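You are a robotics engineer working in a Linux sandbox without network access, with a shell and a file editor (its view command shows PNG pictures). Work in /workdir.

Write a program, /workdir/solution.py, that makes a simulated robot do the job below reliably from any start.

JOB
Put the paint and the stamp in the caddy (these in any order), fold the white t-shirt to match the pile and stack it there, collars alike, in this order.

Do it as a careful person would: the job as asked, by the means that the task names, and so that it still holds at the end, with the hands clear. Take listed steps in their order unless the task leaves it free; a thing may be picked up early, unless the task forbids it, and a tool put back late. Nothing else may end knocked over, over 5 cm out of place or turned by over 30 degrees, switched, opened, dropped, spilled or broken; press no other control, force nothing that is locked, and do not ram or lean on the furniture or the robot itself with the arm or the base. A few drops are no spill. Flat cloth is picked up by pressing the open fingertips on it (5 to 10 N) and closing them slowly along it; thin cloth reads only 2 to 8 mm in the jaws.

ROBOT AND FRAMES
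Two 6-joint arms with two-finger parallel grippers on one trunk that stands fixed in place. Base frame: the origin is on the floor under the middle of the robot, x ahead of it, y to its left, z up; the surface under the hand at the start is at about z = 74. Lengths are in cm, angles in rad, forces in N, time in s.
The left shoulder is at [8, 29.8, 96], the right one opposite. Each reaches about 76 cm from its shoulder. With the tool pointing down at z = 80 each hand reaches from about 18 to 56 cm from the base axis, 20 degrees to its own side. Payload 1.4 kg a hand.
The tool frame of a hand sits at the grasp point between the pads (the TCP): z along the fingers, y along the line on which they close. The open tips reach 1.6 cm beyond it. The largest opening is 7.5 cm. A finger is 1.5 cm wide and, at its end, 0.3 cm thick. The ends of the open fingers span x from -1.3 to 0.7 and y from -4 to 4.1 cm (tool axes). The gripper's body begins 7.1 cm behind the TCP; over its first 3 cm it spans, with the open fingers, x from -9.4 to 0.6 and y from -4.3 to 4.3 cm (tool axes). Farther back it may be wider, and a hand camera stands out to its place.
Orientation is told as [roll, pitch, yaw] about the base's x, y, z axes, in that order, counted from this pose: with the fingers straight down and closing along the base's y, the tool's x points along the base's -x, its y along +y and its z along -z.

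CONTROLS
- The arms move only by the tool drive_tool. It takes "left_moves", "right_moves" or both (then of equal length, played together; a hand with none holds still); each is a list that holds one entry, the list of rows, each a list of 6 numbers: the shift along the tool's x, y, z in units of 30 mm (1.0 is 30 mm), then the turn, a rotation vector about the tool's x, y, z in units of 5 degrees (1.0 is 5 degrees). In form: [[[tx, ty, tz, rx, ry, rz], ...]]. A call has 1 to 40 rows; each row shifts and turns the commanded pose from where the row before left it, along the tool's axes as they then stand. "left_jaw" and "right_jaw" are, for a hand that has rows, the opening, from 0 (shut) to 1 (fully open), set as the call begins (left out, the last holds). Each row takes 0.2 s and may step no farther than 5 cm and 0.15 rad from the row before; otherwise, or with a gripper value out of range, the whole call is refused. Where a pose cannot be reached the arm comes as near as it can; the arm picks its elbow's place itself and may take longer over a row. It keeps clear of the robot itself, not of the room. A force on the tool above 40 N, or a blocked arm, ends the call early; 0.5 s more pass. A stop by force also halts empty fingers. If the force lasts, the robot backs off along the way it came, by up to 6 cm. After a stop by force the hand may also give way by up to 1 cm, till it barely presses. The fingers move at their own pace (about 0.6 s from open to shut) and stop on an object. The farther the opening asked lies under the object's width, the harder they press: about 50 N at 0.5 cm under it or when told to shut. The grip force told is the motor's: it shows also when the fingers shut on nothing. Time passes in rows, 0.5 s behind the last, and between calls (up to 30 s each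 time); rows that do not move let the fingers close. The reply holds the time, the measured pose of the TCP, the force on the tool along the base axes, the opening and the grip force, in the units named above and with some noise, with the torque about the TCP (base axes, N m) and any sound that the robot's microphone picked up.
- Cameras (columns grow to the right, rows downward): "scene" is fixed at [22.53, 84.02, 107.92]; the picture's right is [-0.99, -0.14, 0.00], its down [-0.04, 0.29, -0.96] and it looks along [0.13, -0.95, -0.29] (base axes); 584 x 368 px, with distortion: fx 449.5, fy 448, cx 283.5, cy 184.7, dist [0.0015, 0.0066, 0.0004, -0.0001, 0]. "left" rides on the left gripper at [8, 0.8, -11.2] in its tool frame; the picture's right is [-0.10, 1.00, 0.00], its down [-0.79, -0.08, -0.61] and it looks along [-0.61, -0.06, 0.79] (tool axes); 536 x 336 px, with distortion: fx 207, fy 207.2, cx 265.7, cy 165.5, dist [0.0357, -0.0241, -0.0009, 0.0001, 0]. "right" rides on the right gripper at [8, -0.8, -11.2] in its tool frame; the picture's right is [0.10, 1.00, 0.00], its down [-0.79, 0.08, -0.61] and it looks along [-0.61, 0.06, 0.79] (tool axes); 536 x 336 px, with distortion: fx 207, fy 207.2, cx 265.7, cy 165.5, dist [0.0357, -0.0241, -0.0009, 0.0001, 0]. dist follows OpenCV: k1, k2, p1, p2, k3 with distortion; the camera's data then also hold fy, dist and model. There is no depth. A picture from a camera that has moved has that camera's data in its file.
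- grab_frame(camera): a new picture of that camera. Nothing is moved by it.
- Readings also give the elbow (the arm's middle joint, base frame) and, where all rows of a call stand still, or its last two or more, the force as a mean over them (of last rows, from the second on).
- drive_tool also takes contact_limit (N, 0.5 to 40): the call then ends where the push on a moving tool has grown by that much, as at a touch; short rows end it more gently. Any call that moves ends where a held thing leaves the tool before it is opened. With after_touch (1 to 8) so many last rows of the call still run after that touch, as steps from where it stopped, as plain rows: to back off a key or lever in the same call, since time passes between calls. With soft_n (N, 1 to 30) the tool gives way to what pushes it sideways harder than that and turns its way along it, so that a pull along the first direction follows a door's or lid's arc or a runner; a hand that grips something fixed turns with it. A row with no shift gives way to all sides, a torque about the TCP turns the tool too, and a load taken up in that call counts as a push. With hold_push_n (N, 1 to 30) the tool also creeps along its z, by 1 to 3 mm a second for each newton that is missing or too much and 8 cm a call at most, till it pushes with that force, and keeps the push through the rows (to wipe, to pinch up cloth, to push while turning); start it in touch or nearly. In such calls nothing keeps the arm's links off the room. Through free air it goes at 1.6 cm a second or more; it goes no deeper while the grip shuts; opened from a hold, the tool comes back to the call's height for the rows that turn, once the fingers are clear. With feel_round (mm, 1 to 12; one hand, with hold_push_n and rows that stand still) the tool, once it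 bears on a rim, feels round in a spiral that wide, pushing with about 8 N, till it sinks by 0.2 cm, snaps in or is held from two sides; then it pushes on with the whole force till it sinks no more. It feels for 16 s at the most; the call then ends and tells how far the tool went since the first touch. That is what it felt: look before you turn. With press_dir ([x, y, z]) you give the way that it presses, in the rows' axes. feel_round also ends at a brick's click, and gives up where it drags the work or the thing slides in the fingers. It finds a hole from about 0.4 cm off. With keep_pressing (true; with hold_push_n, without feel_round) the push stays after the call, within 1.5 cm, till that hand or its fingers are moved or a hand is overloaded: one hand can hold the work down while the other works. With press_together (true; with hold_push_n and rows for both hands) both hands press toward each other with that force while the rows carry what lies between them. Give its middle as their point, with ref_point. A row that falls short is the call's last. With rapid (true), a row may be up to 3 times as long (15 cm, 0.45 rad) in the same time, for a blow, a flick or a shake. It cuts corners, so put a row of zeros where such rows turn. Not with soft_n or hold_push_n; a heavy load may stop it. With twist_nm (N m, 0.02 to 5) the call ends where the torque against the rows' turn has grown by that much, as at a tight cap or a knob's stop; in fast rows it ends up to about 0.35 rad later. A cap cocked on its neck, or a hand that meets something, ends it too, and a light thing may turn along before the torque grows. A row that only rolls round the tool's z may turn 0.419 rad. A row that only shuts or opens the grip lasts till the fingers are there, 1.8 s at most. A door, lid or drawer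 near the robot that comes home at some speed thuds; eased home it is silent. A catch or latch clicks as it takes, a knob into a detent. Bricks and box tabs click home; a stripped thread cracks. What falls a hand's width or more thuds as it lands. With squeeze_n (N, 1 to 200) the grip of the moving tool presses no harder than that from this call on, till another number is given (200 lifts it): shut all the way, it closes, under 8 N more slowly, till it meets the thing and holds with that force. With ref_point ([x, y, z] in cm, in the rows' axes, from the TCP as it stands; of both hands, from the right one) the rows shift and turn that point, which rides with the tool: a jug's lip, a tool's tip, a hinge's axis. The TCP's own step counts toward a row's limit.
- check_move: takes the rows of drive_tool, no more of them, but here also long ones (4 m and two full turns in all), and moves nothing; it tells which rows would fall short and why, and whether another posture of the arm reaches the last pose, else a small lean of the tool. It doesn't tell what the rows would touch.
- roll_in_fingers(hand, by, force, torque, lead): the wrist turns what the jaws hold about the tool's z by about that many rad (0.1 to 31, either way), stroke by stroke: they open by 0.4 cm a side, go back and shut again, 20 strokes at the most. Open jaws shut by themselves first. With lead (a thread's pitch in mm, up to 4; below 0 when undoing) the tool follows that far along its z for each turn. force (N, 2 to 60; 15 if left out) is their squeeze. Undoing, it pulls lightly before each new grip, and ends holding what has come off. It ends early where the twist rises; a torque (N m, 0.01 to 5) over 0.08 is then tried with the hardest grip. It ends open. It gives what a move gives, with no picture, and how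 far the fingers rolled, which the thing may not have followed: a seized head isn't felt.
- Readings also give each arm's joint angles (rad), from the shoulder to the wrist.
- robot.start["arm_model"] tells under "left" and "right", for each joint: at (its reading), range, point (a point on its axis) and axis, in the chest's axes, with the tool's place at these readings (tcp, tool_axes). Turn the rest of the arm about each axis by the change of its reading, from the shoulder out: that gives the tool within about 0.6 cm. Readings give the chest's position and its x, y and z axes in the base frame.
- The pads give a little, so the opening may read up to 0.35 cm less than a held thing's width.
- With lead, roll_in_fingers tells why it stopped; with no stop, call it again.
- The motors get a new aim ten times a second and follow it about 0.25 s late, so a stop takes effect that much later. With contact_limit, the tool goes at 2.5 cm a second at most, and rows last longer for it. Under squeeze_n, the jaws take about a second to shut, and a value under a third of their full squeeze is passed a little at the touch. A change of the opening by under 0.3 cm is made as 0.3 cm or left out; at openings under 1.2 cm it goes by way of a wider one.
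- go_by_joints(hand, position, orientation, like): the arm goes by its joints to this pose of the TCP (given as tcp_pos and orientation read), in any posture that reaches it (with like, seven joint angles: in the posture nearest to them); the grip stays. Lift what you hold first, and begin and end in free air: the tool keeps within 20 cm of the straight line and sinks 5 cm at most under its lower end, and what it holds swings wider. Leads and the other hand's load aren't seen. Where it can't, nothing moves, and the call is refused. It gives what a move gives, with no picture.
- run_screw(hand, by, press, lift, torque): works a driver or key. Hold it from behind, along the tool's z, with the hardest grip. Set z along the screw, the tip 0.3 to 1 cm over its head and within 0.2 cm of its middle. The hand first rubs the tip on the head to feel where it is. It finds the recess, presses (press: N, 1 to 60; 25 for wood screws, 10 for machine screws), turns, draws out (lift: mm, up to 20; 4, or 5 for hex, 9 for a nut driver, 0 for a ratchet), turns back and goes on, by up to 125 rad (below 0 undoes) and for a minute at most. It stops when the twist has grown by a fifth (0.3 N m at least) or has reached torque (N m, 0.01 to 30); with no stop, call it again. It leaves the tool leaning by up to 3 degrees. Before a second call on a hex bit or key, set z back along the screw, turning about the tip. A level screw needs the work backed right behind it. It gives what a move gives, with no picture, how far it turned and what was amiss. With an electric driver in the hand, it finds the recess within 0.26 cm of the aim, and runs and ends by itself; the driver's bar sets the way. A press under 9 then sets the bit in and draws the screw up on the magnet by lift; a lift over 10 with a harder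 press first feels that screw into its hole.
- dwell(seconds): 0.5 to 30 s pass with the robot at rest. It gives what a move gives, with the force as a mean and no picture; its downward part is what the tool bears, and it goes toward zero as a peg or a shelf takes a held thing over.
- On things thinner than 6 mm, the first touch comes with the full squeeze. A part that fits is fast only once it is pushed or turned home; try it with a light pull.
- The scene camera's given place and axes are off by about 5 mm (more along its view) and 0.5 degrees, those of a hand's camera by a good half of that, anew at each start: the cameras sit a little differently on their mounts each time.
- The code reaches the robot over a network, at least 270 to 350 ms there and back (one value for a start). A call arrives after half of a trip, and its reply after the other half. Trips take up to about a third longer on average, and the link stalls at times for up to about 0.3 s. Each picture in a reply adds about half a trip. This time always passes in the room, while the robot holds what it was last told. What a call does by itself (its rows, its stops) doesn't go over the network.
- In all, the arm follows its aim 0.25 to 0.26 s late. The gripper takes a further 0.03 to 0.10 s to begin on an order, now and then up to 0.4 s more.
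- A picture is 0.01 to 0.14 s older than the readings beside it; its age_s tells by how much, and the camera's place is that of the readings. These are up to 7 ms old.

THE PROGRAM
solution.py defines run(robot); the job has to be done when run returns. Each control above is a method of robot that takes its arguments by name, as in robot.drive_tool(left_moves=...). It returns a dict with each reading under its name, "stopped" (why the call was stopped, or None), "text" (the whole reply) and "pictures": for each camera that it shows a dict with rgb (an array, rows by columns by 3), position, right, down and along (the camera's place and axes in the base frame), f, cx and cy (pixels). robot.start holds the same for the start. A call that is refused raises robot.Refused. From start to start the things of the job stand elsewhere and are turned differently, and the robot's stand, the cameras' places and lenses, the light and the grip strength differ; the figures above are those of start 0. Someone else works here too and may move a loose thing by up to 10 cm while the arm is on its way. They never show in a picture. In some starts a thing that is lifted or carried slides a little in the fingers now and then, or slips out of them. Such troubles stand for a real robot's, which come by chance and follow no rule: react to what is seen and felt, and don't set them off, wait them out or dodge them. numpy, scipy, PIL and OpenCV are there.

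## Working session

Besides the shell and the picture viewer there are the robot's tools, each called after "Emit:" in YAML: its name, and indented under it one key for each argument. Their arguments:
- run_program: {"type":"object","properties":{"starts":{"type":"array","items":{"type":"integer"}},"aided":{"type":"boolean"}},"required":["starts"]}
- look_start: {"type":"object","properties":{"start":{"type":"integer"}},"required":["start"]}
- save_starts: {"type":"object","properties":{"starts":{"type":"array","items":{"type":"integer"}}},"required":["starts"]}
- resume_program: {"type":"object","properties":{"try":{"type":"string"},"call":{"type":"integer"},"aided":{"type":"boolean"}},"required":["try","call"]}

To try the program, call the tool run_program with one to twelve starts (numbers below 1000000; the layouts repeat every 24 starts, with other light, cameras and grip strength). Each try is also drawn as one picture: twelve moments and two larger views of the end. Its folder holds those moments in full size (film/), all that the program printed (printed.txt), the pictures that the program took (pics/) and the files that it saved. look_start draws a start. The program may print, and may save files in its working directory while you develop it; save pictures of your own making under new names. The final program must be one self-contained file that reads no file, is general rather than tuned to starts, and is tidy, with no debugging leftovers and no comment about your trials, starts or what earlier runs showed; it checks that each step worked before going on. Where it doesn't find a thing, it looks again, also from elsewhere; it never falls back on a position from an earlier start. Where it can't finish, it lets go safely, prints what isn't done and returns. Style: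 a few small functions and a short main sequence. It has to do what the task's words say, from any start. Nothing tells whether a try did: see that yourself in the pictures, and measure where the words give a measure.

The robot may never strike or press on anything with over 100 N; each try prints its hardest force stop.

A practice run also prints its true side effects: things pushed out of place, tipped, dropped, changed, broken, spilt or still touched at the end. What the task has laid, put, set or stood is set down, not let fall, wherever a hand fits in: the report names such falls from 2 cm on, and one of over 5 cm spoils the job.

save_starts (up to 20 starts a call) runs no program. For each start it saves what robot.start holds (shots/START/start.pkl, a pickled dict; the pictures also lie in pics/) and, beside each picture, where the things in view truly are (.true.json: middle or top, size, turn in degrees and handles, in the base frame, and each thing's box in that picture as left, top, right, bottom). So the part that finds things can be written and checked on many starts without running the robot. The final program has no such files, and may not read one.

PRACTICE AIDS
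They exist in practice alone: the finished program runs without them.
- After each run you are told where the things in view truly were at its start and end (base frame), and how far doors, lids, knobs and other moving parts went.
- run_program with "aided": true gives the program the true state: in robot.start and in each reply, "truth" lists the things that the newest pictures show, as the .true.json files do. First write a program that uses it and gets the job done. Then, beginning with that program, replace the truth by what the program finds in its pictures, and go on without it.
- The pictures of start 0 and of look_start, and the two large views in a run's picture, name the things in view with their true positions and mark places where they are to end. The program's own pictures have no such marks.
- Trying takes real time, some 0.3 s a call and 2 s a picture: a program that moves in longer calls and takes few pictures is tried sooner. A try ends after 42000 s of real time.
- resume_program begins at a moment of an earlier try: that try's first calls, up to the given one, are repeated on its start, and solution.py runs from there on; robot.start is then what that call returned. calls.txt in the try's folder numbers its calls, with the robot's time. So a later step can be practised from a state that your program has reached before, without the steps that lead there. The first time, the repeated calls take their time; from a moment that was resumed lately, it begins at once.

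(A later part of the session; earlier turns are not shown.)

```bash
cd /workdir/dev && mkdir -p old/v043 && cp p?_*.py ../solution.py old/v043/ && sync; sed -n 1,560p /workdir/solution.py
```

```text
"""Put the paint and the stamp in the caddy, then fold the white t-shirt and stack it on the pile.

Lengths are in cm.  "World" poses lie in a frame that is calibrated on the grain of the table;
"read" poses are those that the robot reports and is steered by.
"""
import re
from contextlib import contextmanager, suppress
from itertools import permutations, product

import cv2
import numpy as np
from scipy import ndimage
from scipy.optimize import least_squares
from scipy.spatial import cKDTree
from scipy.spatial.distance import cdist
from scipy.spatial.transform import Rotation

HANDS = ("left", "right")
TABLE = 74.0
UP = np.array([0.0, 0.0, 1.0])


class Failed(Exception):
    """A step that could not be done."""


class Missed(Exception):
    """A go at something that went wrong and may be repeated."""


# ---------------------------------------------------------------- geometry and the arms

BASE = {"left": np.array([6.0, 30.0, 96.0]), "right": np.array([6.0, -30.0, 96.0])}
UPPER, FORE, WRIST, KINK = 26.4, 25.22, 7.39, 0.2403
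TOOL = np.array([4.39, 0.0, 16.65])
DOWN = np.diag([-1.0, 1.0, -1.0])
TIP = 1.6


def other(hand):
    return HANDS[hand == "left"]


def unit(v):
    return np.asarray(v, float) / (np.linalg.norm(v) + 1e-12)


def way(angle):
    return np.array([np.cos(angle), np.sin(angle)])


def heading(v):
    return float(np.arctan2(v[1], v[0]))


def perp(v):
    return np.array([-v[1], v[0]])


def wrap(angle):
    return (angle + np.pi) % (2 * np.pi) - np.pi


def at(xy, height):
    return np.array([xy[0], xy[1], TABLE + height])


def turn(vector):
    return cv2.Rodrigues(np.asarray(vector, float))[0]


class Site:
    """A frame on the table, or an array of them."""

    def __init__(self, origin, angle):
        self.origin, self.angle = np.asarray(origin, float), angle
        self.ahead = np.stack([np.cos(angle), np.sin(angle)], -1)
        self.aside = self.ahead[..., ::-1] * [-1, 1]

    def __call__(self, ahead, aside):
        return self.origin + ahead * self.ahead + aside * self.aside

    def __getitem__(self, index):
        return Site(self.origin[index], self.angle[index])

    def local(self, xy):
        return np.stack([(xy - self.origin) @ self.ahead, (xy - self.origin) @ self.aside], -1)

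    def ends(self, ahead, half):
        """Places for both hands on a line across it: the left one `half` to the side, the right one opposite."""
        return {"left": self(ahead, half), "right": self(ahead, -half)}


def azimuth(hand, p):
    p = np.asarray(p)
    return np.arctan2(p[..., 1] - BASE[hand][1], p[..., 0] - BASE[hand][0])


def attitude(yaw, tilt=0.0, toward=None):
    """Tool axes: fingers down and turned by yaw, their tips swung by tilt toward a heading."""
    axis = -perp(way(yaw if toward is None else toward))
    return turn(np.r_[axis, 0] * tilt) @ turn(UP * yaw) @ DOWN


def joints(hand, p, R):
    """The joint angles of a pose, and how far inside their ranges they lie."""
    w = p - R @ TOOL - BASE[hand]
    swing = heading(w)
    M = turn(-UP * swing) @ R
    side, pitch = np.arcsin(np.clip(M[1, 2], -1, 1)), np.arctan2(M[0, 2], -M[2, 2])
    r, h = np.hypot(w[0], w[1]) - 2 - WRIST * np.sin(pitch), w[2] + WRIST * np.cos(pitch)
    span = np.hypot(r, h)
    bend = np.arccos(np.clip((span ** 2 - UPPER ** 2 - FORE ** 2) / (2 * UPPER * FORE), -1, 1))
    lift = np.arctan2(r, h) - np.arctan2(FORE * np.sin(bend), UPPER + FORE * np.cos(bend))
    nod = np.pi - pitch - lift - bend - KINK
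    roll = heading(np.array([-np.cos(pitch), 0, -np.sin(pitch)]) @ M)
    room = min((UPPER + FORE - span) / 12, lift + 1.536, 2.059 - lift, 2.6 - bend,
               1.536 - abs(nod), 1.536 - abs(side), 2.059 - abs(roll))
    return np.array([swing, lift, bend, nod, side, roll]), room


def chain(hand, q):
    """Shoulder, elbow, wrist, hand and TCP of an arm, and the tool's axes."""
    swing, lift, bend, nod, side, roll = q
    pitch = np.pi - nod - lift - bend - KINK
    steps = [(2, np.pi / 2), (UPPER, lift), (FORE, lift + bend), (WRIST, np.pi - pitch)]
    Z = turn(UP * swing)
    points = BASE[hand] + np.cumsum([[n * np.sin(a), 0, n * np.cos(a)] for n, a in steps], 0) @ Z.T
    R = Z @ turn([0, -pitch, 0]) @ turn([side, 0, 0]) @ turn([0, 0, roll]) @ DOWN
    return np.vstack([points, points[-1] + R @ TOOL]), R


# Expected sizes of an arm's errors: joint offsets, sag, shift of its base, camera mount.
ERROR_SIZE = np.array([.015, .01, .01, .06, .06, .06] + [.015, .015, .015, .01] + [2.5, 2.5, 1.]
                      + [.005] * 3 + [.25] * 3)


def corrected(hand, pose, error, q=None):
    """Where a read pose truly lies, given the arm's errors."""
    q = joints(hand, *pose)[0] if q is None else q
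    fore, pitch = np.sin(q[1] + q[2]), np.sin(q[1] + q[2] + q[3] + KINK)
    sag = error[6:10] * [np.sin(q[1]) + 0.6 * fore, fore, pitch, np.sin(q[5])]
    (read, read_axes), (true, true_axes) = chain(hand, q), chain(hand, q + error[:6] + np.r_[0, sag, 0])
    return pose[0] + true[-1] - read[-1] + error[10:13], true_axes @ read_axes.T @ pose[1]


# ---------------------------------------------------------------- pictures

class View:
    """A picture of a hand camera, with the readings of both arms when it was taken."""

    def __init__(self, rig, hand, picture):
        self.rig, self.hand, self.lens = rig, hand, picture
        self.read = {h: rig.read(h) for h in HANDS}
        self.opening = rig.opening(hand)
        axes = np.column_stack([picture[k] for k in ("right", "down", "along")])
        p, R = self.read[hand]
        self.mount = R.T @ (picture["position"] - p), R.T @ axes
        self.q = joints(hand, p, R)[0]
        rgb = np.asarray(picture["rgb"], np.float32) + 4
        self.shade = np.log(rgb.mean(2))
        self.rgb = cv2.GaussianBlur(rgb, (0, 0), 0.8)
        self.clear = self.unhidden()
        self.known_hues = None

    def camera(self, error=None):
        error = self.rig.error[self.hand] if error is None else error
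        p, R = corrected(self.hand, self.read[self.hand], error, self.q)
        return p + R @ (self.mount[0] + error[16:]), R @ turn(error[13:16]) @ self.mount[1]

    def pixels(self, points, camera=None, kind=np.float32):
        """Columns and rows at which points appear; far outside the picture if they don't."""
        p, R = camera or self.camera()
        c = (points - p) @ R
        x, y = (c[..., i] / np.maximum(c[..., 2], 1e-3) for i in (0, 1))
        k1, k2, p1, p2, k3 = self.lens["dist"]
        r2 = np.minimum(x * x + y * y, 3.0)
        bulge = 1 + r2 * (k1 + r2 * (k2 + r2 * k3))
        u = self.lens["f"] * (x * bulge + 2 * p1 * x * y + p2 * (r2 + 2 * x * x)) + self.lens["cx"]
        v = self.lens["fy"] * (y * bulge + 2 * p2 * x * y + p1 * (r2 + 2 * y * y)) + self.lens["cy"]
        return [np.clip(np.where(c[..., 2] > 0.5, w, -999), -999, 1999).astype(kind) for w in (u, v)]

    def unhidden(self):
        """The pixels that show neither this hand's gripper, nor either arm, nor their shelf."""
        clear = np.ones(self.shade.shape, np.uint8)
        half = self.opening / 2
        solids = [[(x, s * (half + y), z) for x, y, z in
                   [(1, -.3, 2), (-1.6, -.3, 2), (1, .7, 2), (-1.6, .7, 2), (1.2, -.3, -7.5), (1.2, 3.6, -6.4),
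                    (-9.6, -.3, -6.4), (-9.6, 3.6, -6.4)]] for s in (-1, 1)]
        solids.append([(x, y, z) for x in (1.2, -9.6) for y in (-5.4, 5.4) for z in (-6.6, -14)])
        for solid in solids:
            outline = np.column_stack(self.pixels(np.array(solid), self.mount))
            cv2.fillConvexPoly(clear, cv2.convexHull(outline.astype(np.int32)), 0)
        camera = self.camera()
        shelf = np.stack(np.meshgrid(np.linspace(-10, 16.3, 14), np.linspace(-44, 44, 45), [79.5, 86]), -1)
        outline = np.column_stack(self.pixels(shelf.reshape(-1, 3), camera))
        outline = outline[(np.abs(outline - [268, 168]) < [480, 400]).all(1)]
        if len(outline) > 2:
            cv2.fillConvexPoly(clear, cv2.convexHull(outline.astype(np.int32)), 0)
        for hand in HANDS:
            links, R = chain(hand, joints(hand, *self.read[hand])[0])
            links = np.vstack([BASE[hand] - 10 * UP, links[:-1], links[-1] - R @ [3, 0, 4]])
            links = links[:3] if hand == self.hand else links
            for ball in np.linspace(links[:-1], links[1:], 8).reshape(-1, 3):
                depth = (ball - camera[0]) @ camera[1][:, 2]
                if depth > 7:
                    u, v = self.pixels(ball, camera)
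                    stretch = np.linalg.norm(ball - camera[0]) / depth
                    cv2.circle(clear, (int(u), int(v)), int(6.5 * self.lens["f"] * min(stretch, 2) / depth), 0, -1)
        return cv2.erode(clear, np.ones((7, 7), np.uint8), borderValue=0)

    def hues(self, cast=None):
        """Log red/green, log blue/green and log brightness, all counted from the table's."""
        if cast is None and self.known_hues is not None:
            return self.known_hues
        red, green, blue = np.log(self.rgb).transpose(2, 0, 1)
        hues = np.dstack([red - green, blue - green, np.log(self.rgb.max(2))])
        hues[..., :2] -= self.rig.cast[self.hand] if cast is None else cast
        table = hues[(np.abs(hues[..., :2]).max(-1) < 0.06) & (hues[..., 2] > 4.3), 2]
        hues[..., 2] -= np.median(table) if len(table) > 2000 else 5.2
        self.known_hues = hues if cast is None else None
        return hues

    def sample(self, image, points, camera=None):
        return cv2.remap(image.astype(np.float32), *self.pixels(points, camera), cv2.INTER_LINEAR)


def bare(hues):
    red, blue, light = np.moveaxis(hues, -1, 0)
    return (red > -0.13) & (red < 0.3) & (abs(blue - 0.33 * red) < 0.075) & (light > -1.2)


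def white(hues):
    red, blue, light = np.moveaxis(hues, -1, 0)
    return (red < -0.17) & (red > -0.55) & (abs(blue + 0.09) < 0.12) & (light > -1.1)


def yellow(hues):
    red, blue, light = np.moveaxis(hues, -1, 0)
    return (blue < -0.45) & (red < -0.28 - 0.2 * blue) & (light > -1.6)


def teal(hues):
    red, blue, light = np.moveaxis(hues, -1, 0)
    return (red < -0.75) & (blue > -0.1) & (light > -1.8)


def scarlet(hues):
    red, blue, light = np.moveaxis(hues, -1, 0)
    return (red > 0.5) & (blue < 0.55) & (light > -0.7)


def wooden(hues):
    red, blue, light = np.moveaxis(hues, -1, 0)
    return (blue < -0.24) & (red > -0.28 - 0.2 * blue) & (red < 0.45) & (light > -1.1)


def colour_cast(views):
    """The table's hue in a camera: the reddest of the commonest hues."""
    hues = np.vstack([v.hues(cast=0.0)[(v.clear > 0) & (v.rgb.max(2) > 66)] for v in views])
    edges = np.arange(-0.8, 1.2, 0.02)
    count = ndimage.gaussian_filter(np.histogram2d(hues[:, 0], hues[:, 1], (edges, edges))[0], 1)
    peaks = np.argwhere((count == ndimage.maximum_filter(count, 7)) & (count > 0.15 * count.max()))
    return edges[peaks[np.argmax(peaks.sum(1))]] + 0.01


class Grid:
    """A raster on the table: rows run along x, columns along y."""

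    def __init__(self, low, high, cell):
        self.low, self.cell = np.asarray(low, float), cell
        axes = [np.arange(a, b, cell) for a, b in zip(low, high)]
        self.xy = np.stack(np.meshgrid(*axes, indexing="ij"), -1)

    def points(self, height=0.0):
        return np.dstack([self.xy, np.full(self.xy.shape[:2], TABLE + height)])

    def place(self, index):
        return self.low + np.asarray(index) * self.cell

    def value(self, image, xy):
        index = np.moveaxis((np.asarray(xy, float) - self.low) / self.cell, -1, 0)
        flat = ndimage.map_coordinates(image.astype(np.float32), index.reshape(2, -1), order=1)
        return flat.reshape(index.shape[1:])

    def disc(self, radius):
        size = 2 * int(round(radius / self.cell)) + 1
        return cv2.getStructuringElement(cv2.MORPH_ELLIPSE, (size, size))

    def opened(self, mask, radius):
        return cv2.morphologyEx(mask.astype(np.uint8), cv2.MORPH_OPEN, self.disc(radius)) > 0

    def closed(self, mask, radius):
        return cv2.morphologyEx(mask.astype(np.uint8), cv2.MORPH_CLOSE, self.disc(radius)) > 0

    def distance(self, mask):
        """Distance to the outline of a mask: negative inside it."""
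        return (ndimage.distance_transform_edt(~mask) - ndimage.distance_transform_edt(mask)) * self.cell


def largest(mask):
    labels, count = ndimage.label(mask)
    return labels == 1 + np.argmax(np.bincount(labels.ravel())[1:]) if count else mask


def convex(mask):
    corners = [cv2.convexHull(np.argwhere(mask)[:, ::-1].astype(np.int32))] if mask.any() else []
    return cv2.fillPoly(np.zeros(mask.shape, np.uint8), corners, 1) > 0


def from_above(views, grid, height):
    """The hues on a level plane, each from the view that shows it best, and how well (0: not at all)."""
    points = grid.points(height)
    best, hues = np.zeros(points.shape[:2], np.float32), np.zeros(points.shape, np.float32)
    for view in views:
        camera = view.camera()
        ray = points - camera[0]
        worth = (view.sample(view.clear, points, camera) > 0.99) * ray[..., 2] ** 2 / (ray ** 2).sum(-1) ** 1.5
        seen = view.sample(view.hues(), points, camera)
        better = (worth > best) & (seen[..., 2] > -1.8)
        hues[better], best[better] = seen[better], worth[better]
    return hues, best


def printed(grid, hues, cloth):
    """The places well inside a piece of cloth whose hue isn't the cloth's own."""
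    inner = grid.distance(cloth) < -1.3
    plain = np.median(hues[inner], 0) if inner.any() else np.zeros(3)
    return grid.xy[inner & (np.linalg.norm((hues - plain)[..., :2], axis=-1) > 0.25) & (hues[..., 2] > -1.1)]


# ---------------------------------------------------------------- calibration on the table's grain

def grain(view, grid):
    """The table's fine grain as a view shows it from above, and where it does."""
    points, camera = grid.points(), view.camera()
    usable = cv2.erode((bare(view.hues()) & (view.clear > 0)).astype(np.uint8), np.ones((5, 5), np.uint8))
    steep = np.linalg.norm(points - camera[0], axis=-1) < 2.2 * (camera[0][2] - TABLE)
    mask = ((view.sample(usable, points, camera) > 0.99) & steep).astype(np.float32)

    def mean(image, sigma):
        return cv2.GaussianBlur(image * mask, (0, 0), sigma) / (cv2.GaussianBlur(mask, (0, 0), sigma) + 1e-3)

    shade = view.sample(view.shade, points, camera)
    fine = cv2.GaussianBlur((shade - mean(shade, 3)) * mask, (0, 0), 0.7)
    return fine / (np.sqrt(mean(fine ** 2, 6)) + 1e-3) * mask, cv2.blur(mask, (25, 25))


def matches(first, second, search):
    """Raster places of patches of grain in one view, and where they lie in another."""
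    (a, a_cover), (b, b_cover), half = first, second, 12
    found = []
    for i, j in np.argwhere((a_cover[::16, ::16] > 0.95) & (b_cover[::16, ::16] > 0.7)) * 16:
        reach = half + search
        if min(i, j, a.shape[0] - 1 - i, a.shape[1] - 1 - j) < reach:
            continue
        fit = cv2.matchTemplate(b[i - reach:i + reach + 1, j - reach:j + reach + 1],
                                a[i - half:i + half + 1, j - half:j + half + 1], cv2.TM_CCORR)
        r, c = np.unravel_index(np.argmax(fit), fit.shape)
        if 0 < min(r, c) and max(r, c) < 2 * search and fit[r, c] > 0.3 * (2 * half + 1) ** 2:
            peak = [(up - down) / (2 * (2 * fit[r, c] - up - down))
                    for down, up in (fit[[r - 1, r + 1], c], fit[r, [c - 1, c + 1]])]
            found.append([i, j, i + r - search + peak[0], j + c - search + peak[1]])
    found = np.array(found).reshape(-1, 4)
    if len(found) < 9:
        return found[:0]
    agreed = cv2.findHomography(found[:, :2], found[:, 2:], cv2.RANSAC, 1.2)[1].ravel() > 0
    return found[agreed] if agreed.sum() >= 9 else found[:0]


def calibrate(rig, views, search):
    """Fit the errors of both arms so that all views agree on the grain; return what is left over."""
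    grid = Grid((-5, -90), (95, 70), 0.25)
    grains, cameras = [grain(v, grid) for v in views], [v.camera() for v in views]
    pairs, rays = [], []
    for i in range(len(views)):
        for j in range(i):
            found = matches(grains[i], grains[j], int(search / grid.cell))
            for match in found[::max(1, len(found) // 12)]:
                pairs.append((i, j))
                rays.append([(at(grid.place(index), 0) - cameras[k][0]) @ cameras[k][1]
                             for k, index in ((i, match[:2]), (j, match[2:]))])
    pairs, rays = np.array(pairs).reshape(-1, 2), np.array(rays)
    sides = np.array([HANDS.index(v.hand) for v in views])
    if len(pairs) < 100 or np.count_nonzero(sides[pairs[:, 0]] != sides[pairs[:, 1]]) < 20:
        return np.inf

    def misfit(x):
        errors = dict(zip(HANDS, x.reshape(2, -1) * ERROR_SIZE))
        p, R = map(np.array, zip(*[v.camera(errors[v.hand]) for v in views]))
        d = np.einsum("nkij,nkj->nki", R[pairs], rays)
        spots = p[pairs][..., :2] + d[..., :2] * ((TABLE - p[pairs][..., 2]) / d[..., 2])[..., None]
        rest = [corrected(h, (BASE[h] + [35, 0, -12], DOWN), errors[h])[0] - BASE[h] - [35, 0, -12] for h in HANDS]
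        return np.r_[(spots[:, 0] - spots[:, 1]).ravel() / 0.5, x, np.ravel(rest) / 0.5]

    x = np.concatenate([rig.error[h] / ERROR_SIZE for h in HANDS])
    fit = least_squares(misfit, x, loss="soft_l1", max_nfev=15)
    rig.error = dict(zip(HANDS, fit.x.reshape(2, -1) * ERROR_SIZE))
    return 0.5 * np.median(np.linalg.norm(fit.fun[:2 * len(pairs)].reshape(-1, 2), axis=1))


# ---------------------------------------------------------------- moving

# Balls (x, y, z, radius) that cover the parts of an arm, each in the axes of its part.
LINKS = [np.linspace([0, 0, 6, 5.2], [0, 0, 28, 5.2], 5),
         np.vstack([np.linspace([-7.5, 0, 2.5, 4.6], [0.8, 0, 24, 4.0], 7)]
                   + [np.linspace([-4.8, y, 1.2, 2.7], [-2.1, y / 4, 11.3, 2.7], 4) for y in (-8, 8)]),
         np.array([(0, -1.1, 1, 4), (0, 1.1, 1, 4), (-6.3, 0, 5, 3.4), (-6.7, 0, 7.8, 3.4)])]
PALM = np.array([(-4.4, 0, z, 3.1) for z in (-19.6, -15.5, -11.5)] + [(8.4, 0, -12, 1.8), (4, 0, -12.5, 1.3)]
                + [(x, y, -6.9, 1.5) for x in (-8.2, -1.6) for y in (-5.1, -1.7, 1.7, 5.1)])
FINGER = np.array([(-0.2, 0.3, 1.2, 0.9), (-1.8, 0.4, -1.2, 1.3), (-4.5, 0.8, -3.3, 1.3), (-7.8, 1.2, -5.2, 1.2),
                   (-0.4, 1.4, -4.6, 1.4)])


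def arm_balls(hand, pose, opening):
    """The balls of an arm at a pose: those of its links, of its palm, and last those of its fingers."""
    q = joints(hand, *pose)[0]
    finger = FINGER + [0, opening / 2, 0, 0]
    frames = [turn(UP * q[0]) @ turn([0, angle, 0]) for angle in (q[1], q[1] + q[2], q[1:4].sum() + KINK)] + [pose[1]]
    parts = LINKS + [np.vstack([PALM, finger, finger * [1, -1, 1, 1]])]
    return np.vstack([np.column_stack([origin + balls[:, :3] @ axes.T, balls[:, 3]])
                      for origin, axes, balls in zip([*chain(hand, q)[0][:3], pose[0]], frames, parts)])


class Rig:
    """The robot, steered by world poses: pairs of a TCP and the tool's axes."""

    def __init__(self, robot):
        self.robot, self.now = robot, robot.start
        self.error = {h: np.zeros(len(ERROR_SIZE)) for h in HANDS}
        self.cast = {h: np.zeros(2) for h in HANDS}
        self.aim = {h: self.read(h) for h in HANDS}
        self.table, self.things, self.obstacles = None, {}, {}
        self.home, self.heap, self.shirt, self.cuffs = None, None, None, None
        self.mounts = {h: View(self, h, robot.start["pictures"][h]).mount[0] for h in HANDS}

    def note(self, thing):
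        self.things[thing.kind], self.obstacles[thing.kind.name] = thing, thing.posts()
        return thing

    @contextmanager
    def ignoring(self, *names):
        """Leave some obstacles out of account for a while."""
        hidden = {name: self.obstacles.pop(name) for name in names if name in self.obstacles}
        try:
            yield
        finally:
            self.obstacles = hidden | self.obstacles

    @contextmanager
    def minding(self, cloth, height):
        """Count places that the shirt covers as an obstacle for a while."""
        self.obstacles["shirt"] = np.array([(*xy, 1.5, height) for xy in cloth])
        try:
            yield
        finally:
            del self.obstacles["shirt"]

    def read(self, hand):
        R = Rotation.from_euler("xyz", self.now[hand + "_orientation"]).as_matrix() @ DOWN
        return np.array(self.now[hand + "_tcp_pos"], float), R

    def pose(self, hand):
        return corrected(hand, self.read(hand), self.error[hand])

    def opening(self, hand):
        return self.now[hand + "_opening"]

    def as_read(self, hand, pose):
        p, R = pose
        for _ in range(3):
            q, Q = corrected(hand, (p, R), self.error[hand])
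            p, R = p + pose[0] - q, pose[1] @ Q.T @ R
        return p, R

    def stance(self, hand, pose, opening):
        """The arm's balls at a pose, and its room: above zero where it's clear of its shelf, the table and the things."""
        p, R = corrected(hand, pose, self.error[hand])
        read = 2 * pose[0] - p, pose[1] @ R.T @ pose[1]
        room, balls = joints(hand, *read)[1], arm_balls(hand, read, opening)
        lower = balls[len(LINKS[0]):]
        gaps = np.linalg.norm(np.maximum(np.abs(lower[:, :3]) - [16.6, 43.7, 87], 0), axis=1)
        xy, height = (lower[:, :2] + pose[0][:2] - read[0][:2]), lower[:, 2] + pose[0][2] - read[0][2] - TABLE
        gaps = np.minimum(gaps, np.where((lower[:, :3] - read[0]) @ read[1][:, 2] < -4, height - 0.5, np.inf))
        for posts in self.obstacles.values():
            aside = np.maximum(cdist(xy, posts[:, :2]) - posts[:, 2], 0)
            gaps = np.minimum(gaps, np.hypot(aside, np.maximum(height[:, None] - posts[:, 3], 0)).min(1) - 0.5)
        return min(room, (gaps - lower[:, 3] - 0.5).min() / 10), balls

    def room(self, hand, pose, opening=4.5):
        return self.stance(hand, pose, opening)[0]

    def look(self, hand):
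        """A picture, taken again if the arm had not yet come to rest."""
        for _ in range(3):
            view = View(self, hand, self.robot.grab_frame(camera=hand)["pictures"][hand])
            if np.linalg.norm(view.mount[0] - self.mounts[hand]) < 0.3:
                break
            self.now = self.robot.dwell(seconds=0.5)
        return view

    def play(self, paths, **options):
        """One call of the robot, with a row for each read pose."""
        for hand, path in paths.items():
            rows = [np.r_[R.T @ (q - p) / 3, Rotation.from_matrix(R.T @ Q).as_rotvec(degrees=True) / 5].tolist()
                    for (p, R), (q, Q) in zip([self.aim[hand]] + path, path)]
            options[hand + "_moves"], self.aim[hand] = [rows], path[-1]
        self.now = self.robot.drive_tool(**options)

    def drive(self, paths, jaws=None, pressing=False, **options):
        """Play lists of read poses; tell whether they ran to their end.  A row that an arm nearly reaches is passed over."""
        count = max(map(len, paths.values()))
        paths = {h: path + path[-1:] * (count - len(path)) for h, path in paths.items()}
        options.update({h + "_jaw": float(np.clip(width / 7.5, 0, 1)) for h, width in (jaws or {}).items()})
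        for _ in range(count // 40 + 7):
            self.play({h: path[:40] for h, path in paths.items()}, **options)
            whole = not self.now["stopped"] and "out of reach" not in self.now["text"]
            for hand in paths:
                if not whole:
                    self.aim[hand] = self.read(hand)
                elif not pressing:
                    self.aim[hand] = between(self.aim[hand], self.read(hand), 0.4)
            near = re.search(r"\(row (\d+):[^)]*short by [0-2]\.", self.now["text"])
            paths = {h: path[int(near[1]) if near else 40:] for h, path in paths.items()}
            if self.now["stopped"] or not (whole or near) or not all(paths.values()):
                return whole
            rows = max(rows_for(self.aim[h], path[0], 4.8, 0.145) for h, path in paths.items())
            paths = {h: [between(self.aim[h], path[0], i / rows) for i in range(1, rows)] + path for h, path in paths.items()}
        return False

    def move(self, goals, step=3.0, swing=0.12, hold=0, **options):
        """Take hands in step through their lists of world poses, along straight lines."""
        legs = {h: [self.aim[h]] + [self.as_read(h, pose) for pose in poses] for h, poses in goals.items()}
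        paths = {h: [] for h in goals}
        for k in range(min(map(len, legs.values())) - 1):
            rows = max(rows_for(leg[k], leg[k + 1], step, swing) for leg in legs.values())
            for hand, leg in legs.items():
                paths[hand] += [between(leg[k], leg[k + 1], (i + 1) / rows) for i in range(rows)]
        return self.drive({h: path + path[-1:] * hold for h, path in paths.items()}, **options)

    def raised(self, hand, pose, z):
        """A pose straight above another, leaning outward as far as the arm needs for it."""
        p = np.array([*pose[0][:2], z])
        axis = np.r_[-perp(way(azimuth(hand, p))), 0]
        poses = {lean: (p, turn(axis * lean) @ pose[1]) for lean in np.arange(0, 0.9, 0.05)}
        return poses[max(poses, key=lambda lean: min(joints(hand, *self.as_read(hand, poses[lean]))[1], 0.09) - 0.05 * lean)]

    def way_to(self, hand, goal):
        """Rows that take a hand to a pose by its joints, over whatever stands on the table."""
        ends = self.pose(hand), goal
        far = np.linalg.norm((ends[0][0] - goal[0])[:2]) > 3
        stops = [self.raised(hand, end, TABLE + 13) for end in ends if far and end[0][2] < TABLE + 12.5] + [goal]
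        stops = [self.aim[hand]] + [self.as_read(hand, stop) for stop in stops]
        return sum((by_joints(hand, a, b) for a, b in zip(stops, stops[1:])), [])

    def travel(self, goals, **options):
        """Take empty hands to world poses; one that can't go on draws back and tries again."""
        for _ in range(3):
            paths = {h: self.way_to(h, goal) for h, goal in goals.items()}
            if len(paths) == 2:
```

```bash
sed -n 560,1090p /workdir/solution.py
```

```text
            if len(paths) == 2:
                in_turn = [{h: paths[h], other(h): [self.aim[other(h)]] * len(paths[h]) + paths[other(h)]} for h in HANDS]
                paths = min([paths] + in_turn, key=crowding)
            self.drive(paths, **options)
            stuck = {h: self.aim[h] for h in goals if f"{h} hand out of reach" in self.now["text"]}
            if not stuck:
                return
            self.drive({h: [(p + 4 * way_out(h, p), R)] for h, (p, R) in stuck.items()})

    def settle(self, goals, within=0.25):
        """Make up for what friction holds the hands back by."""
        for _ in range(2):
            off = {h: [goal] for h, goal in goals.items() if np.linalg.norm(self.pose(h)[0] - goal[0]) > within}
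            if not off:
                return
            self.aim.update({h: self.read(h) for h in off})
            self.move(off)

    def grip(self, jaws, rows=3, **options):
        return self.drive({h: [self.aim[h]] * rows for h in jaws}, jaws, pressing=True, **options)


def way_out(hand, p):
    """Where a hand that is stuck should go: away from the shelf if it is low beside it, else toward its own side."""
    away = np.array([p[0] - 5, p[1] - np.clip(p[1], -33, 33), 0])
    return unit(away if np.linalg.norm(away) < 21 and p[2] < 92 else BASE[hand] + [36, 0, -4] - p)


def gaps_between(left, right):
    """The gap between the two arms, for each set of balls of the left one and each of the right."""
    left, right = np.array(left), np.array(right)
    spans = cdist(left[..., :3].reshape(-1, 3), right[..., :3].reshape(-1, 3)).reshape(left.shape[:2] + right.shape[:2])
    return (spans - left[0, :, 3, None, None] - right[0, :, 3]).min((1, 3))


def apart(poses, opening=7.5):
    return gaps_between(*[[arm_balls(h, poses[h], opening)] for h in HANDS])[0, 0]


def crowding(paths):
    """By how much, summed over the rows of two paths, the arms come nearer to each other than is comfortable."""
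    return sum(max(0, 7 - apart({h: path[min(k, len(path) - 1)] for h, path in paths.items()})) ** 4
               for k in range(max(map(len, paths.values()))))


def choose(rig, options, opening):
    """From each hand's list of (cost, pose): the poses that are best together, and the least room they leave."""
    rooms, costs, balls, poses = [], [], [], []
    for hand in sorted(options):
        found = [(*rig.stance(hand, pose, opening), cost, pose) for cost, pose in options[hand]]
        found = sorted(found, key=lambda o: o[2] - min(o[0], 0.1))[:50]
        for column, values in zip((rooms, balls, costs, poses), zip(*found)):
            column.append(values)
    rooms, costs = list(np.meshgrid(*rooms, indexing="ij")), np.meshgrid(*costs, indexing="ij")
    if len(options) == 2:
        rooms.append((gaps_between(*balls) - 1) / 35)
    worth = np.minimum(rooms, 0.1).sum(0) + 3 * np.minimum(rooms, 0.02).sum(0) - np.sum(costs, 0)
    best = np.unravel_index(np.argmax(worth), worth.shape)
    return {h: found[k] for h, found, k in zip(sorted(options), poses, best)}, np.min(rooms, 0)[best]


def between(a, b, share):
    spin = Rotation.from_matrix(a[1].T @ b[1]).as_rotvec()
    return a[0] + share * (b[0] - a[0]), a[1] @ turn(share * spin)


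def rows_for(a, b, step, swing):
    angle = Rotation.from_matrix(a[1].T @ b[1]).magnitude()
    return max(1, int(np.ceil(max(np.linalg.norm(b[0] - a[0]) / step, angle / swing))))


def by_joints(hand, a, b):
    """Rows from one pose to another along which the joints turn evenly."""
    qa, qb = joints(hand, *a)[0], joints(hand, *b)[0]
    if rows_for(a, b, 20, 0.5) == 1:
        rows = rows_for(a, b, 4, 0.14)
        return [between(a, b, (i + 1) / rows) for i in range(rows)]
    for rows in range(rows_for(a, b, 4.5, 0.14), 100):
        path = [a] + [(p[-1], R) for p, R in (chain(hand, q) for q in np.linspace(qa, qb, rows + 1)[1:-1])] + [b]
        path = [(np.array([*p[:2], max(p[2], min(a[0][2], b[0][2]))]), R) for p, R in path]
        counts = [rows_for(s, t, 4.8, 0.145) for s, t in zip(path, path[1:])]
        if max(counts[1:-1], default=1) == 1:
            break
    return [between(s, t, (i + 1) / count) for s, t, count in zip(path, path[1:], counts) for i in range(count)]


def outlook(hand, swing, radius, height, yaw=0.0, tilt=0.0):
    """A pose given round an arm's base, in degrees that count toward the robot's middle."""
    swing, yaw = np.radians([swing, swing + yaw]) * (1 if hand == "right" else -1)
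    return at(BASE[hand][:2] + radius * way(swing), height), attitude(yaw, np.radians(tilt), swing)


def vantage(rig, hand, xy, distance=32.0, twist=0.0):
    """The pose from which a hand's camera looks most steeply down on a place, or None."""
    bearing = azimuth(hand, xy)
    for tilt in np.arange(-0.3, 1.0, 0.08):
        for share in (1.0, 0.85):
            R = attitude(bearing + twist, tilt, bearing)
            p = at(xy, 0) - R @ (distance * share * np.array([-0.29, 0, 0.96]) + [8, 0, -11.2])
            if p[2] > TABLE + 12.5 and rig.room(hand, (p, R), 7.5) > 0.09:
                return p, R
    return None


def nearer(xy):
    return "left" if xy[1] > 0 else "right"


def parked(hand):
    return outlook(hand, -35, 24, 26)


# ---------------------------------------------------------------- the first look round

TOUR = [(-10, 30, 27, 0, 0), (5, 44, 19, -55, 3), (20, 57, 17, 0, 30), (30, 45, 15, 65, 5),
        (35, 30, 27, 0, 0), (52, 50, 15, -30, 12), (55, 36, 25, -65, 0), (45, 33, 16, 20, -15)]
WIDE_TOUR = [(-30, 43, 20, 50, 2), (-45, 30, 27, 0, 0), (-80, 34, 25, 0, 0)]


def tour(rig):
    """Pictures of the whole table, from both hands."""
    views = []
    rig.travel({h: parked(h) for h in HANDS}, jaws={h: 7.5 for h in HANDS})
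    for hand in HANDS:
        for stop in TOUR[::-1] + WIDE_TOUR if hand == "right" else TOUR:
            rig.travel({hand: outlook(hand, *stop)})
            views.append(rig.look(hand))
        rig.travel({hand: parked(hand)})
    return views


def survey(rig):
    """Look the table over and calibrate both arms on these pictures."""
    for widest in (5.5, 8.0, 11.0):
        views = tour(rig)
        rig.cast = {h: colour_cast([v for v in views if v.hand == h]) for h in HANDS}
        calibrate(rig, views, widest)
        if calibrate(rig, views, 2.5) < 0.6:
            return views
    raise Failed("the arms could not be calibrated")


# ---------------------------------------------------------------- finding the rigid things

def rounded_box(half_length, half_width, corner, height):
    arcs = np.arange(0.1, 6.3, np.pi / 12)
    outline = np.sign(way(arcs).T) * [half_length - corner, half_width - corner] + corner * way(arcs).T
    return np.column_stack([outline, np.full(len(arcs), height)])


def turned_shape(*rings):
    return np.vstack([rounded_box(radius, radius, radius, height) for radius, height in rings])


class Kind:
    """What a thing looks like: its colour, the hull of its coloured parts, its half width and height."""

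    def __init__(self, name, colour, hull, radius, height, loose=False):
        self.name, self.colour, self.hull = name, colour, hull
        self.radius, self.height, self.loose = radius, height, loose


PAINT = Kind("paint", scarlet, turned_shape((1.5, 0), (1.5, 4.0), (1.5, 5.2), (1.1, 5.8)), 1.5, 9.4, loose=True)
STAMP = Kind("stamp", wooden, turned_shape((1.9, 0), (1.9, 1.3), (1.4, 5), (0.8, 6.1)), 1.9, 6.2, loose=True)
CADDY = Kind("caddy", teal, np.vstack([rounded_box(6.3, 4.05, 1, 0), rounded_box(6.5, 4.25, 1, 3.5)]), 4.25, 3.5)
PILE = Kind("pile", yellow, np.array([(a, side * b, height) for side in (1, -1) for height in (0.6, 3.6)
                                      for a, b in ((-10.5, 7.5), (-9.3, 8.5), (7.8, 8.5), (10.8, 4.8))]), 9.5, 4.2)
STACK = Kind("pile", yellow, np.vstack([PILE.hull, rounded_box(10.8, 9.5, 2, 5.8)]), 9.5, 8.0)


class Thing:
    """A rigid thing where it was seen: the middle of its footprint and the heading of its long side."""

    def __init__(self, kind, place, lying=False):
        self.kind, self.xy, self.yaw, self.lying = kind, np.array(place[:2]), place[2], lying
        self.site = Site(self.xy, self.yaw)
        self.misfit, self.edges = np.inf, 0

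    def hull(self):
        points = self.kind.hull
        if self.lying:
            points = (points - 3.1 * UP) @ turn([0, -np.pi / 2, 0]) + self.kind.radius * UP
        return points @ turn(-UP * self.yaw) + at(self.xy, 0)

    def near(self, goal, distance, angle):
        return np.linalg.norm(self.xy - goal.xy) < distance and abs(wrap(self.yaw - goal.yaw)) < angle

    def posts(self):
        """Upright cylinders (x, y, radius, height) that stand for it as an obstacle."""
        kind = self.kind
        if not kind.loose:
            length, width = np.abs(kind.hull[:, :2]).max(0) - 2
            posts = [(a, b, 2.1, kind.height) for a in np.linspace(-length, length, 5) for b in (-width, 0, width)]
        elif self.lying:
            posts = [(a, 0, kind.radius if a < 2 else 0.8, 2 * kind.radius) for a in (-1.4, 1.4, kind.height - 3.9)]
        else:
            posts = [(0, 0, kind.radius, kind.height)]
        return np.array([(*self.site(a, b), r, h) for a, b, r, h in posts])


def coloured(view, kind):
    """The pixels that may show a kind: the print on the pile and the stamp's red rubber don't count."""
    hues = view.hues()
    mask = kind.colour(hues) * view.clear
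    if kind.loose:
        mask = mask * (cv2.blur(1.0 * yellow(hues), (25, 25)) < 0.2)
    if kind is PAINT:
        labels = cv2.connectedComponents(mask)[1]
        rims = cv2.dilate(labels.astype(np.uint16), np.ones((9, 9))) * (labels == 0)
        wood, rim = (np.bincount(rims.ravel(), w.ravel(), labels.max() + 1) for w in (wooden(hues), rims > 0))
        mask = mask * (wood < 0.25 * rim + 1)[labels]
    return mask


def likely_place(views, kind, table):
    """Where most views show the colour of a kind, with little of it round about."""
    grid, height, votes, count = table.grid, min(0.6 * kind.height, 4.5), 0.0, 0.3
    for view in views:
        eye = view.camera()[0]
        behind = eye[:2] + (grid.xy - eye[:2]) * (eye[2] - TABLE) / (eye[2] - TABLE - height)
        on_table = grid.value(table.inside, behind) > 0.5
        votes = votes + on_table * view.sample(coloured(view, kind), grid.points(height))
        count = count + on_table * view.sample(view.clear, grid.points(height))
    near, round_about = (cv2.GaussianBlur(votes / count, (0, 0), k * kind.radius / grid.cell) for k in (0.6, 2.5))
    score = near - round_about
    return grid.place(np.unravel_index(np.argmax(score), score.shape)) if score.max() > 0.08 else None


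def tangents(view, kind, xy):
    """Directions in the picture and how far the thing near xy reaches along them, where its edge is in sight."""
    hues, mask = view.hues(), coloured(view, kind)
    reach = 4.5 if kind.loose else kind.radius
    near = np.column_stack(view.pixels(turned_shape((reach, 0), (reach, min(kind.height, 6))) + at(xy, 0)))
    if np.abs(near).max() >= 999:
        return None
    region = cv2.fillConvexPoly(np.zeros_like(mask), cv2.convexHull(near.astype(np.int32)), 1) > 0
    labels = cv2.connectedComponents(mask)[1]
    within = np.bincount(labels[region], minlength=labels.max() + 1) * (np.arange(labels.max() + 1) > 0)
    keep = (within > max(6, 0.02 * within.max())) & (within > (0.5 if kind.loose else 0) * np.bincount(labels.ravel()))
    pixels = np.argwhere(keep[labels])[:, ::-1]
    if not len(pixels):
        return None
    hidden = (view.clear == 0) | (hues[..., 2] < -1.9) | (white(hues) & (kind is PILE))
    hidden = cv2.dilate(hidden.astype(np.uint8), np.ones((7, 7))) > 0
    corners = cv2.convexHull(pixels.astype(np.int32))[:, 0]
    directions = way(np.arange(24) * np.pi / 12).T
    ends = corners[np.argmax(corners @ directions.T, 0)]
    seen = ~hidden[ends[:, 1], ends[:, 0]]
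    return (directions[seen], (ends * directions).sum(1)[seen] + 0.5) if seen.sum() >= 5 else None


def pile_print(views, xy):
    """The middle of the print on the pile's top shirt, which lies toward the end without the collar; or None."""
    grid = Grid(xy - 20, xy + 20, 0.25)
    hues, seen = from_above(views, grid, PILE.height)
    spots = printed(grid, hues, largest(grid.closed(yellow(hues) & (seen > 0), 2)) & (seen > 0) & ~white(hues))
    return spots.mean(0) if len(spots) * grid.cell ** 2 > 4 else None


def find(views, kind, table, expected=None):
    """The place at which a kind's hull fits its outline in the views best; None if it isn't in sight."""
    xy, first = (expected.xy, expected.yaw) if expected else (likely_place(views, kind, table), 0.0)
    sights = [(v, v.camera(), tangents(v, kind, xy)) for v in views] if xy is not None else []
    sights = [s for s in sights if s[2] is not None]
    if not sights:
        return None

    def misfit(place, lying):
        """The outline may be that of the upper part alone, as the caddy hides the foot of what stands in it."""
        hull, upper, gaps = Thing(kind, place, lying).hull(), kind.hull[:, 2] >= 3.5 * kind.loose, []
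        for view, camera, (directions, ends) in sights:
            beyond = np.column_stack(view.pixels(hull, camera, float)) @ directions.T - ends
            whole, part = beyond.max(0), beyond[upper].max(0)
            gaps.append(np.where(abs(whole) < abs(part), whole, part) * min(np.linalg.norm(hull[0] - camera[0]), 30) / 207)
        return np.concatenate(gaps + [0.02 * (place[:2] - xy)])

    def askew(pile):
        """The pile is almost square: its print tells how it is turned or, if that doesn't show, what was expected."""
        yaw = heading(pile.xy - mark) if mark is not None else expected and expected.yaw
        return yaw is None or abs(wrap(pile.yaw - yaw)) > 0.9

    mark, found = pile_print(views, xy) if kind is PILE else None, []
    for yaw, lying in [(0.0, False)] + [(yaw, kind.loose) for yaw in np.arange(1, 9) * np.pi / 4]:
        fit = least_squares(misfit, [*xy, first + yaw], args=(lying,), loss="soft_l1", f_scale=0.2, max_nfev=25, ftol=1e-3)
        thing = Thing(kind, fit.x, lying)
        thing.edges = len(fit.fun) - 2
        thing.misfit = np.mean(np.minimum(np.abs(fit.fun), 1.5)) + 0.08 * lying + (kind is PILE and askew(thing))
        found.append(thing)
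    return min(found, key=lambda thing: thing.misfit + 0.4 * bool(expected) * min(abs(wrap(thing.yaw - first)), 0.4))


class Table:
    """The table top as far as it was seen: how far inside its edge each place lies."""

    def __init__(self, views):
        self.grid = Grid((-15, -90), (90, 65), 0.5)
        points = self.grid.points()
        for_it, seen = (sum(v.sample(v.clear * test(v.hues()), points) for v in views)
                        for test in (bare, lambda hues: hues[..., 2] > -1.8))
        top = convex(largest(self.grid.opened(for_it > 0.7 * seen + 0.1, 2.5)))
        self.inside = -self.grid.distance(np.pad(top[1:-1, 1:-1], 1))


# ---------------------------------------------------------------- the paint and the stamp

def look_at(rig, xy, twists=(-0.6, 0.6)):
    """Pictures of a place from above, taken by the nearer hand."""
    hand, views = nearer(xy), []
    for twist in twists:
        pose = vantage(rig, hand, xy, twist=twist)
        if pose is not None:
            rig.travel({hand: pose, other(hand): parked(other(hand))}, jaws={hand: 7.5})
            views.append(rig.look(hand))
    return views


def locate(rig, kind, near=None):
    """Look for a thing near a place, then all over the table, and note it as an obstacle."""
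    for attempt in range(4):
        if near is None:
            thing = find(tour(rig), kind, rig.table)
        else:
            thing = find(look_at(rig, near, (-0.6, 0.6) if attempt % 2 == 0 else (-1.3, 0, 1.3)), kind, rig.table)
            if thing and thing.misfit < 0.6 and np.linalg.norm(thing.xy - near) < (5 if attempt < 2 else 15):
                return rig.note(thing)
        near = thing.xy if thing else None
    raise Failed(f"the {kind.name} was not found")


def take_stock(rig):
    """Calibrate the arms and find what is on the table."""
    views = survey(rig)
    rig.table = Table(views)
    for kind in (CADDY, STAMP, PAINT, PILE):
        thing = find(views, kind, rig.table)
        if thing and thing.misfit < 0.6 and kind is not PILE:
            rig.note(thing)
        else:
            locate(rig, kind, thing and thing.xy)
    rig.home, rig.heap = rig.things[PILE], largest_white(rig, views)[::20]
    rig.shirt = rig.heap.mean(0)


def margin_in(caddy, thing):
    """How far a thing stays from the caddy's walls, on their inside."""
    posts = thing.posts()
    return ([6.0, 3.8] - np.abs(caddy.site.local(posts[:, :2])) - posts[:, 2:3]).min()


def berth(caddy, thing, stowed):
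    """The thing as it is to end in the caddy: clear of the walls and of what is there, the low stamp at the near end."""
    def worth(goal):
        gaps = [np.linalg.norm(a[:2] - b[:2]) - a[2] - b[2] for a in goal.posts() for t in stowed for b in t.posts()]
        return min([margin_in(caddy, goal), 1.2] + [0.5 * gap for gap in gaps]) + 0.02 * (goal.xy - caddy.xy) @ end

    base = BASE[nearer(caddy.xy)][:2]
    end = caddy.site.ahead * np.sign(caddy.site.ahead @ (base - caddy.xy if thing.kind is STAMP else caddy.xy - base))
    yaw = caddy.yaw + np.pi * (np.cos(caddy.yaw - thing.yaw) < 0)
    spots = [caddy.xy + a * way(yaw) + b * perp(way(yaw)) for a in np.arange(-3.6, 3.7, 0.3) for b in np.arange(-1.5, 1.6, 0.5)]
    return max((Thing(thing.kind, [*xy, yaw], thing.lying) for xy in spots), key=worth)


def holds_for(rig, thing, goal):
    """The hand, and its poses at the thing and at its goal, that leave the most room."""
    height = thing.kind.radius + 0.3 if thing.lying else 4.7
    plans = []
    for hand in HANDS:
        for tilt in np.arange(0, 0.85, 0.14):
            def worth(xy, yaw):
                poses = [(at(xy, height + lift), attitude(yaw, tilt)) for lift in (0.4, 7)]
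                return min(0.15, *[rig.room(hand, pose, 5.5) for pose in poses]) - 0.02 * abs(wrap(yaw - azimuth(hand, xy)))

            if thing.lying:
                yaws = max([(thing.yaw + k, goal.yaw + k) for k in (0, np.pi)],
                           key=lambda pair: min(worth(thing.xy, pair[0]), worth(goal.xy, pair[1])))
            else:
                yaws = [max(azimuth(hand, t.xy) + np.arange(-1.5, 1.6, 0.5), key=lambda yaw: worth(t.xy, yaw))
                        for t in (thing, goal)]
            room = min(worth(thing.xy, yaws[0]), worth(goal.xy, yaws[1]))
            plans.append((room - 0.05 * tilt, hand, height, tilt, yaws))
    return max(plans, key=lambda plan: plan[0])[1:]


def carry(rig, hand, thing, goal, height, tilt, yaws):
    """Take a held thing to above its goal, no higher than what stands in the way asks for."""
    posts = np.vstack(list(rig.obstacles.values()))
    ends = [wrap(yaw - azimuth(hand, t.xy)) + azimuth(hand, t.xy) for yaw, t in zip(yaws, (thing, goal))]
    poses = []
    for share in np.linspace(0, 1, 2 + int(np.linalg.norm(goal.xy - thing.xy) / 3)):
        xy, R = thing.xy + share * (goal.xy - thing.xy), attitude(ends[0] + share * (ends[1] - ends[0]), tilt)
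        near = np.linalg.norm(posts[:, :2] - xy, axis=1) - posts[:, 2] < 10
        poses.append((at(xy, height + 1.8 + posts[near, 3].max(initial=0)), R))
    return rig.move({hand: poses}, step=3.5)


def pick_up(rig, hand, thing, height, R):
    """Look once more from just above a thing and take it; false if it has moved or isn't held."""
    rig.travel({hand: (at(thing.xy, 13), R), other(hand): parked(other(hand))}, jaws={hand: 7.5})
    seen = find([rig.look(hand)], thing.kind, rig.table)
    if not seen or np.linalg.norm(seen.xy - thing.xy) > 2 or seen.misfit > 0.6:
        return False
    xy = (thing.xy + seen.xy) / 2
    grasp = at(xy, height), R
    if not rig.move({hand: [(at(xy, 13), R), grasp]}, step=2, jaws={hand: 6.2}):
        return False
    rig.settle({hand: grasp}, 0.4)
    rig.grip({hand: 0}, rows=6, squeeze_n=16)
    return 1.0 < rig.opening(hand) < 4.3


def gone(view, caddy):
    """Whether a picture shows bare table where the caddy should stand."""
    points = np.array([[at(caddy.site(a, b), 2) for a in np.linspace(-5.5, 5.5, 12) for b in np.linspace(-3.3, 3.3, 8)]])
    in_sight = view.sample(view.clear, points) > 0.99
    return (in_sight & bare(view.sample(view.hues(), points))).sum() > 0.12 * in_sight.sum() + 2


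def set_down(rig, hand, xy, height, R):
    """Lower a held thing till it stands; false if it lands on something higher."""
    rig.settle({hand: (at(xy, rig.pose(hand)[0][2] - TABLE), R)}, 0.3)
    rig.move({hand: [(at(xy, height + 1.5), R)]}, step=1.5)
    rig.move({hand: [(at(xy, height - 0.1), R)]}, step=0.6, pressing=True)
    return rig.pose(hand)[0][2] < TABLE + height + 2


def put_in_caddy(rig, thing, caddy, stowed):
    """One go at taking a thing to the caddy; if it can't be set down in it, it goes back to where it stood."""
    goal = berth(caddy, thing, stowed)
    with rig.ignoring(thing.kind.name, "caddy"):
        hand, height, tilt, yaws = holds_for(rig, thing, goal)
    with rig.ignoring(thing.kind.name):
        held = pick_up(rig, hand, thing, height, attitude(yaws[0], tilt))
        width = rig.opening(hand)
        if held:
            arrived = carry(rig, hand, thing, goal, height, tilt, yaws) and not gone(rig.look(hand), caddy)
            if rig.opening(hand) > 1.0 and not (arrived and set_down(rig, hand, goal.xy, height, attitude(yaws[1], tilt))):
                carry(rig, hand, Thing(thing.kind, [*rig.pose(hand)[0][:2], 0]), thing, height, tilt, yaws[::-1])
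                set_down(rig, hand, thing.xy, height - 0.4, attitude(yaws[0], tilt))
    rig.grip({hand: min(width + 1.6, 7.5)}, squeeze_n=200)
    p, R = rig.pose(hand)
    rig.move({hand: [(at(p, 13.5), R)]}, step=2.5)
    return p[:2]


def stow(rig):
    """Put the stamp and the paint in the caddy, and see that they are in it."""
    for _ in range(10):
        caddy = rig.things[CADDY]
        stowed = [rig.things[k] for k in (STAMP, PAINT) if margin_in(caddy, rig.things[k]) > -1.5]
        waiting = [rig.things[k] for k in (STAMP, PAINT) if rig.things[k] not in stowed]
        if not waiting:
            return
        locate(rig, waiting[0].kind, put_in_caddy(rig, waiting[0], caddy, stowed))
        locate(rig, CADDY, caddy.xy)
    raise Failed("the paint and the stamp are not both in the caddy")


# ---------------------------------------------------------------- handling cloth

STIFFNESS = np.array([9000.0, 9000.0, 3000.0])


def tips_at(xy, height, R):
    """The pose that has the lowest point of the shut fingertips at a height over a place."""
    return at(xy, height + 0.8 * abs(R[2, 0])) - R @ [-0.3, 0, TIP], R


def tips(rig, hand):
    p, R = rig.pose(hand)
    return p + R @ [-0.3, 0, TIP] - (TABLE + 0.8 * abs(R[2, 0])) * UP


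def ground(rig, xy):
    """The height of what lies under a place: the pile or the table."""
    return PILE.height * (np.abs(rig.things[PILE].site.local(xy)) < [11.3, 9.3]).all()


def pressed(hand, pose, force):
    """The aim at which the soft joints push straight down with a force at a read pose."""
    q = joints(hand, *pose)[0]
    links, R = chain(hand, q)
    levers = (pose[0] - links[:3])[:, :2] @ way(q[0])
    bent, bent_axes = chain(hand, q + np.r_[0, force * levers / STIFFNESS, 0, 0])
    return pose[0] + bent[-1] - links[-1], bent_axes @ R.T @ pose[1]


def pinch_options(rig, hand, xy, yaw, leeway, wished=None):
    """Cost and pose of pinches with level fingertips at a yaw or, less gladly, its opposite, give or take a leeway."""
    options = []
    for off, back in product(np.linspace(-leeway, leeway, 1 + 2 * int(leeway / 0.24)), (0, np.pi)):
        twist = abs(wrap(yaw + back + off - azimuth(hand, xy)))
        options += [(0.01 * twist + 0.04 * (back + abs(off) + (abs(tilt - 0.3) if wished is None else 2 * abs(tilt - wished))),
                     tips_at(xy, ground(rig, xy) + 2, attitude(yaw + back + off, tilt)))
                    for tilt in np.arange(-0.48, 0.85, 0.12) if twist < 2.2]
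    return options


def plan_corners(rig, corners):
    """For each hand's corner (place, heading) the place and tool axes of the best pinch; and the room that they leave."""
    poses, room = choose(rig, {h: pinch_options(rig, h, xy, easier_yaw(h, xy, xy, yaw, 0)[0], 1.0)
                               for h, (xy, yaw) in corners.items()}, 4.0)
    return {h: (xy, poses[h][1]) for h, (xy, yaw) in corners.items()}, room


def plan_line(rig, places, goals, yaw, tilts=(None, None)):
    """The same for a line with a place for each hand, with the wrists set for carrying it to goals."""
    turned = bearing_of(goals) - bearing_of(places)
    poses, room = choose(rig, {h: pinch_options(rig, h, places[h], easier_yaw(h, places[h], goals[h], yaw, turned)[0], 0.3, tilt)
                               for h, tilt in zip(HANDS, tilts)}, 4.5)
    return {h: (xy, poses[h][1]) for h, xy in places.items()}, room


def grips_of(spots):
    """The tool axes of two pinches, in the frame of the line between them."""
    return {h: turn(-UP * bearing_of({g: xy for g, (xy, _) in spots.items()})) @ R for h, (_, R) in spots.items()}


def bearing_of(places):
    """The heading of the line from the right hand's place to the left one's, counted from straight across."""
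    line = places["left"] - places["right"]
    return np.arctan2(-line[..., 0], line[..., 1])


def easier_yaw(hand, start, end, yaw, turned):
    """Of a yaw and its opposite, the one that twists a wrist less on a way along which it is turned; and how much."""
    change = turned - azimuth(hand, end) + azimuth(hand, start)
    midway = wrap(2 * (yaw - azimuth(hand, start)) + change) / 2
    return azimuth(hand, start) + midway - change / 2, abs(midway) + abs(change) / 2


def expect(rig, places, within):
```

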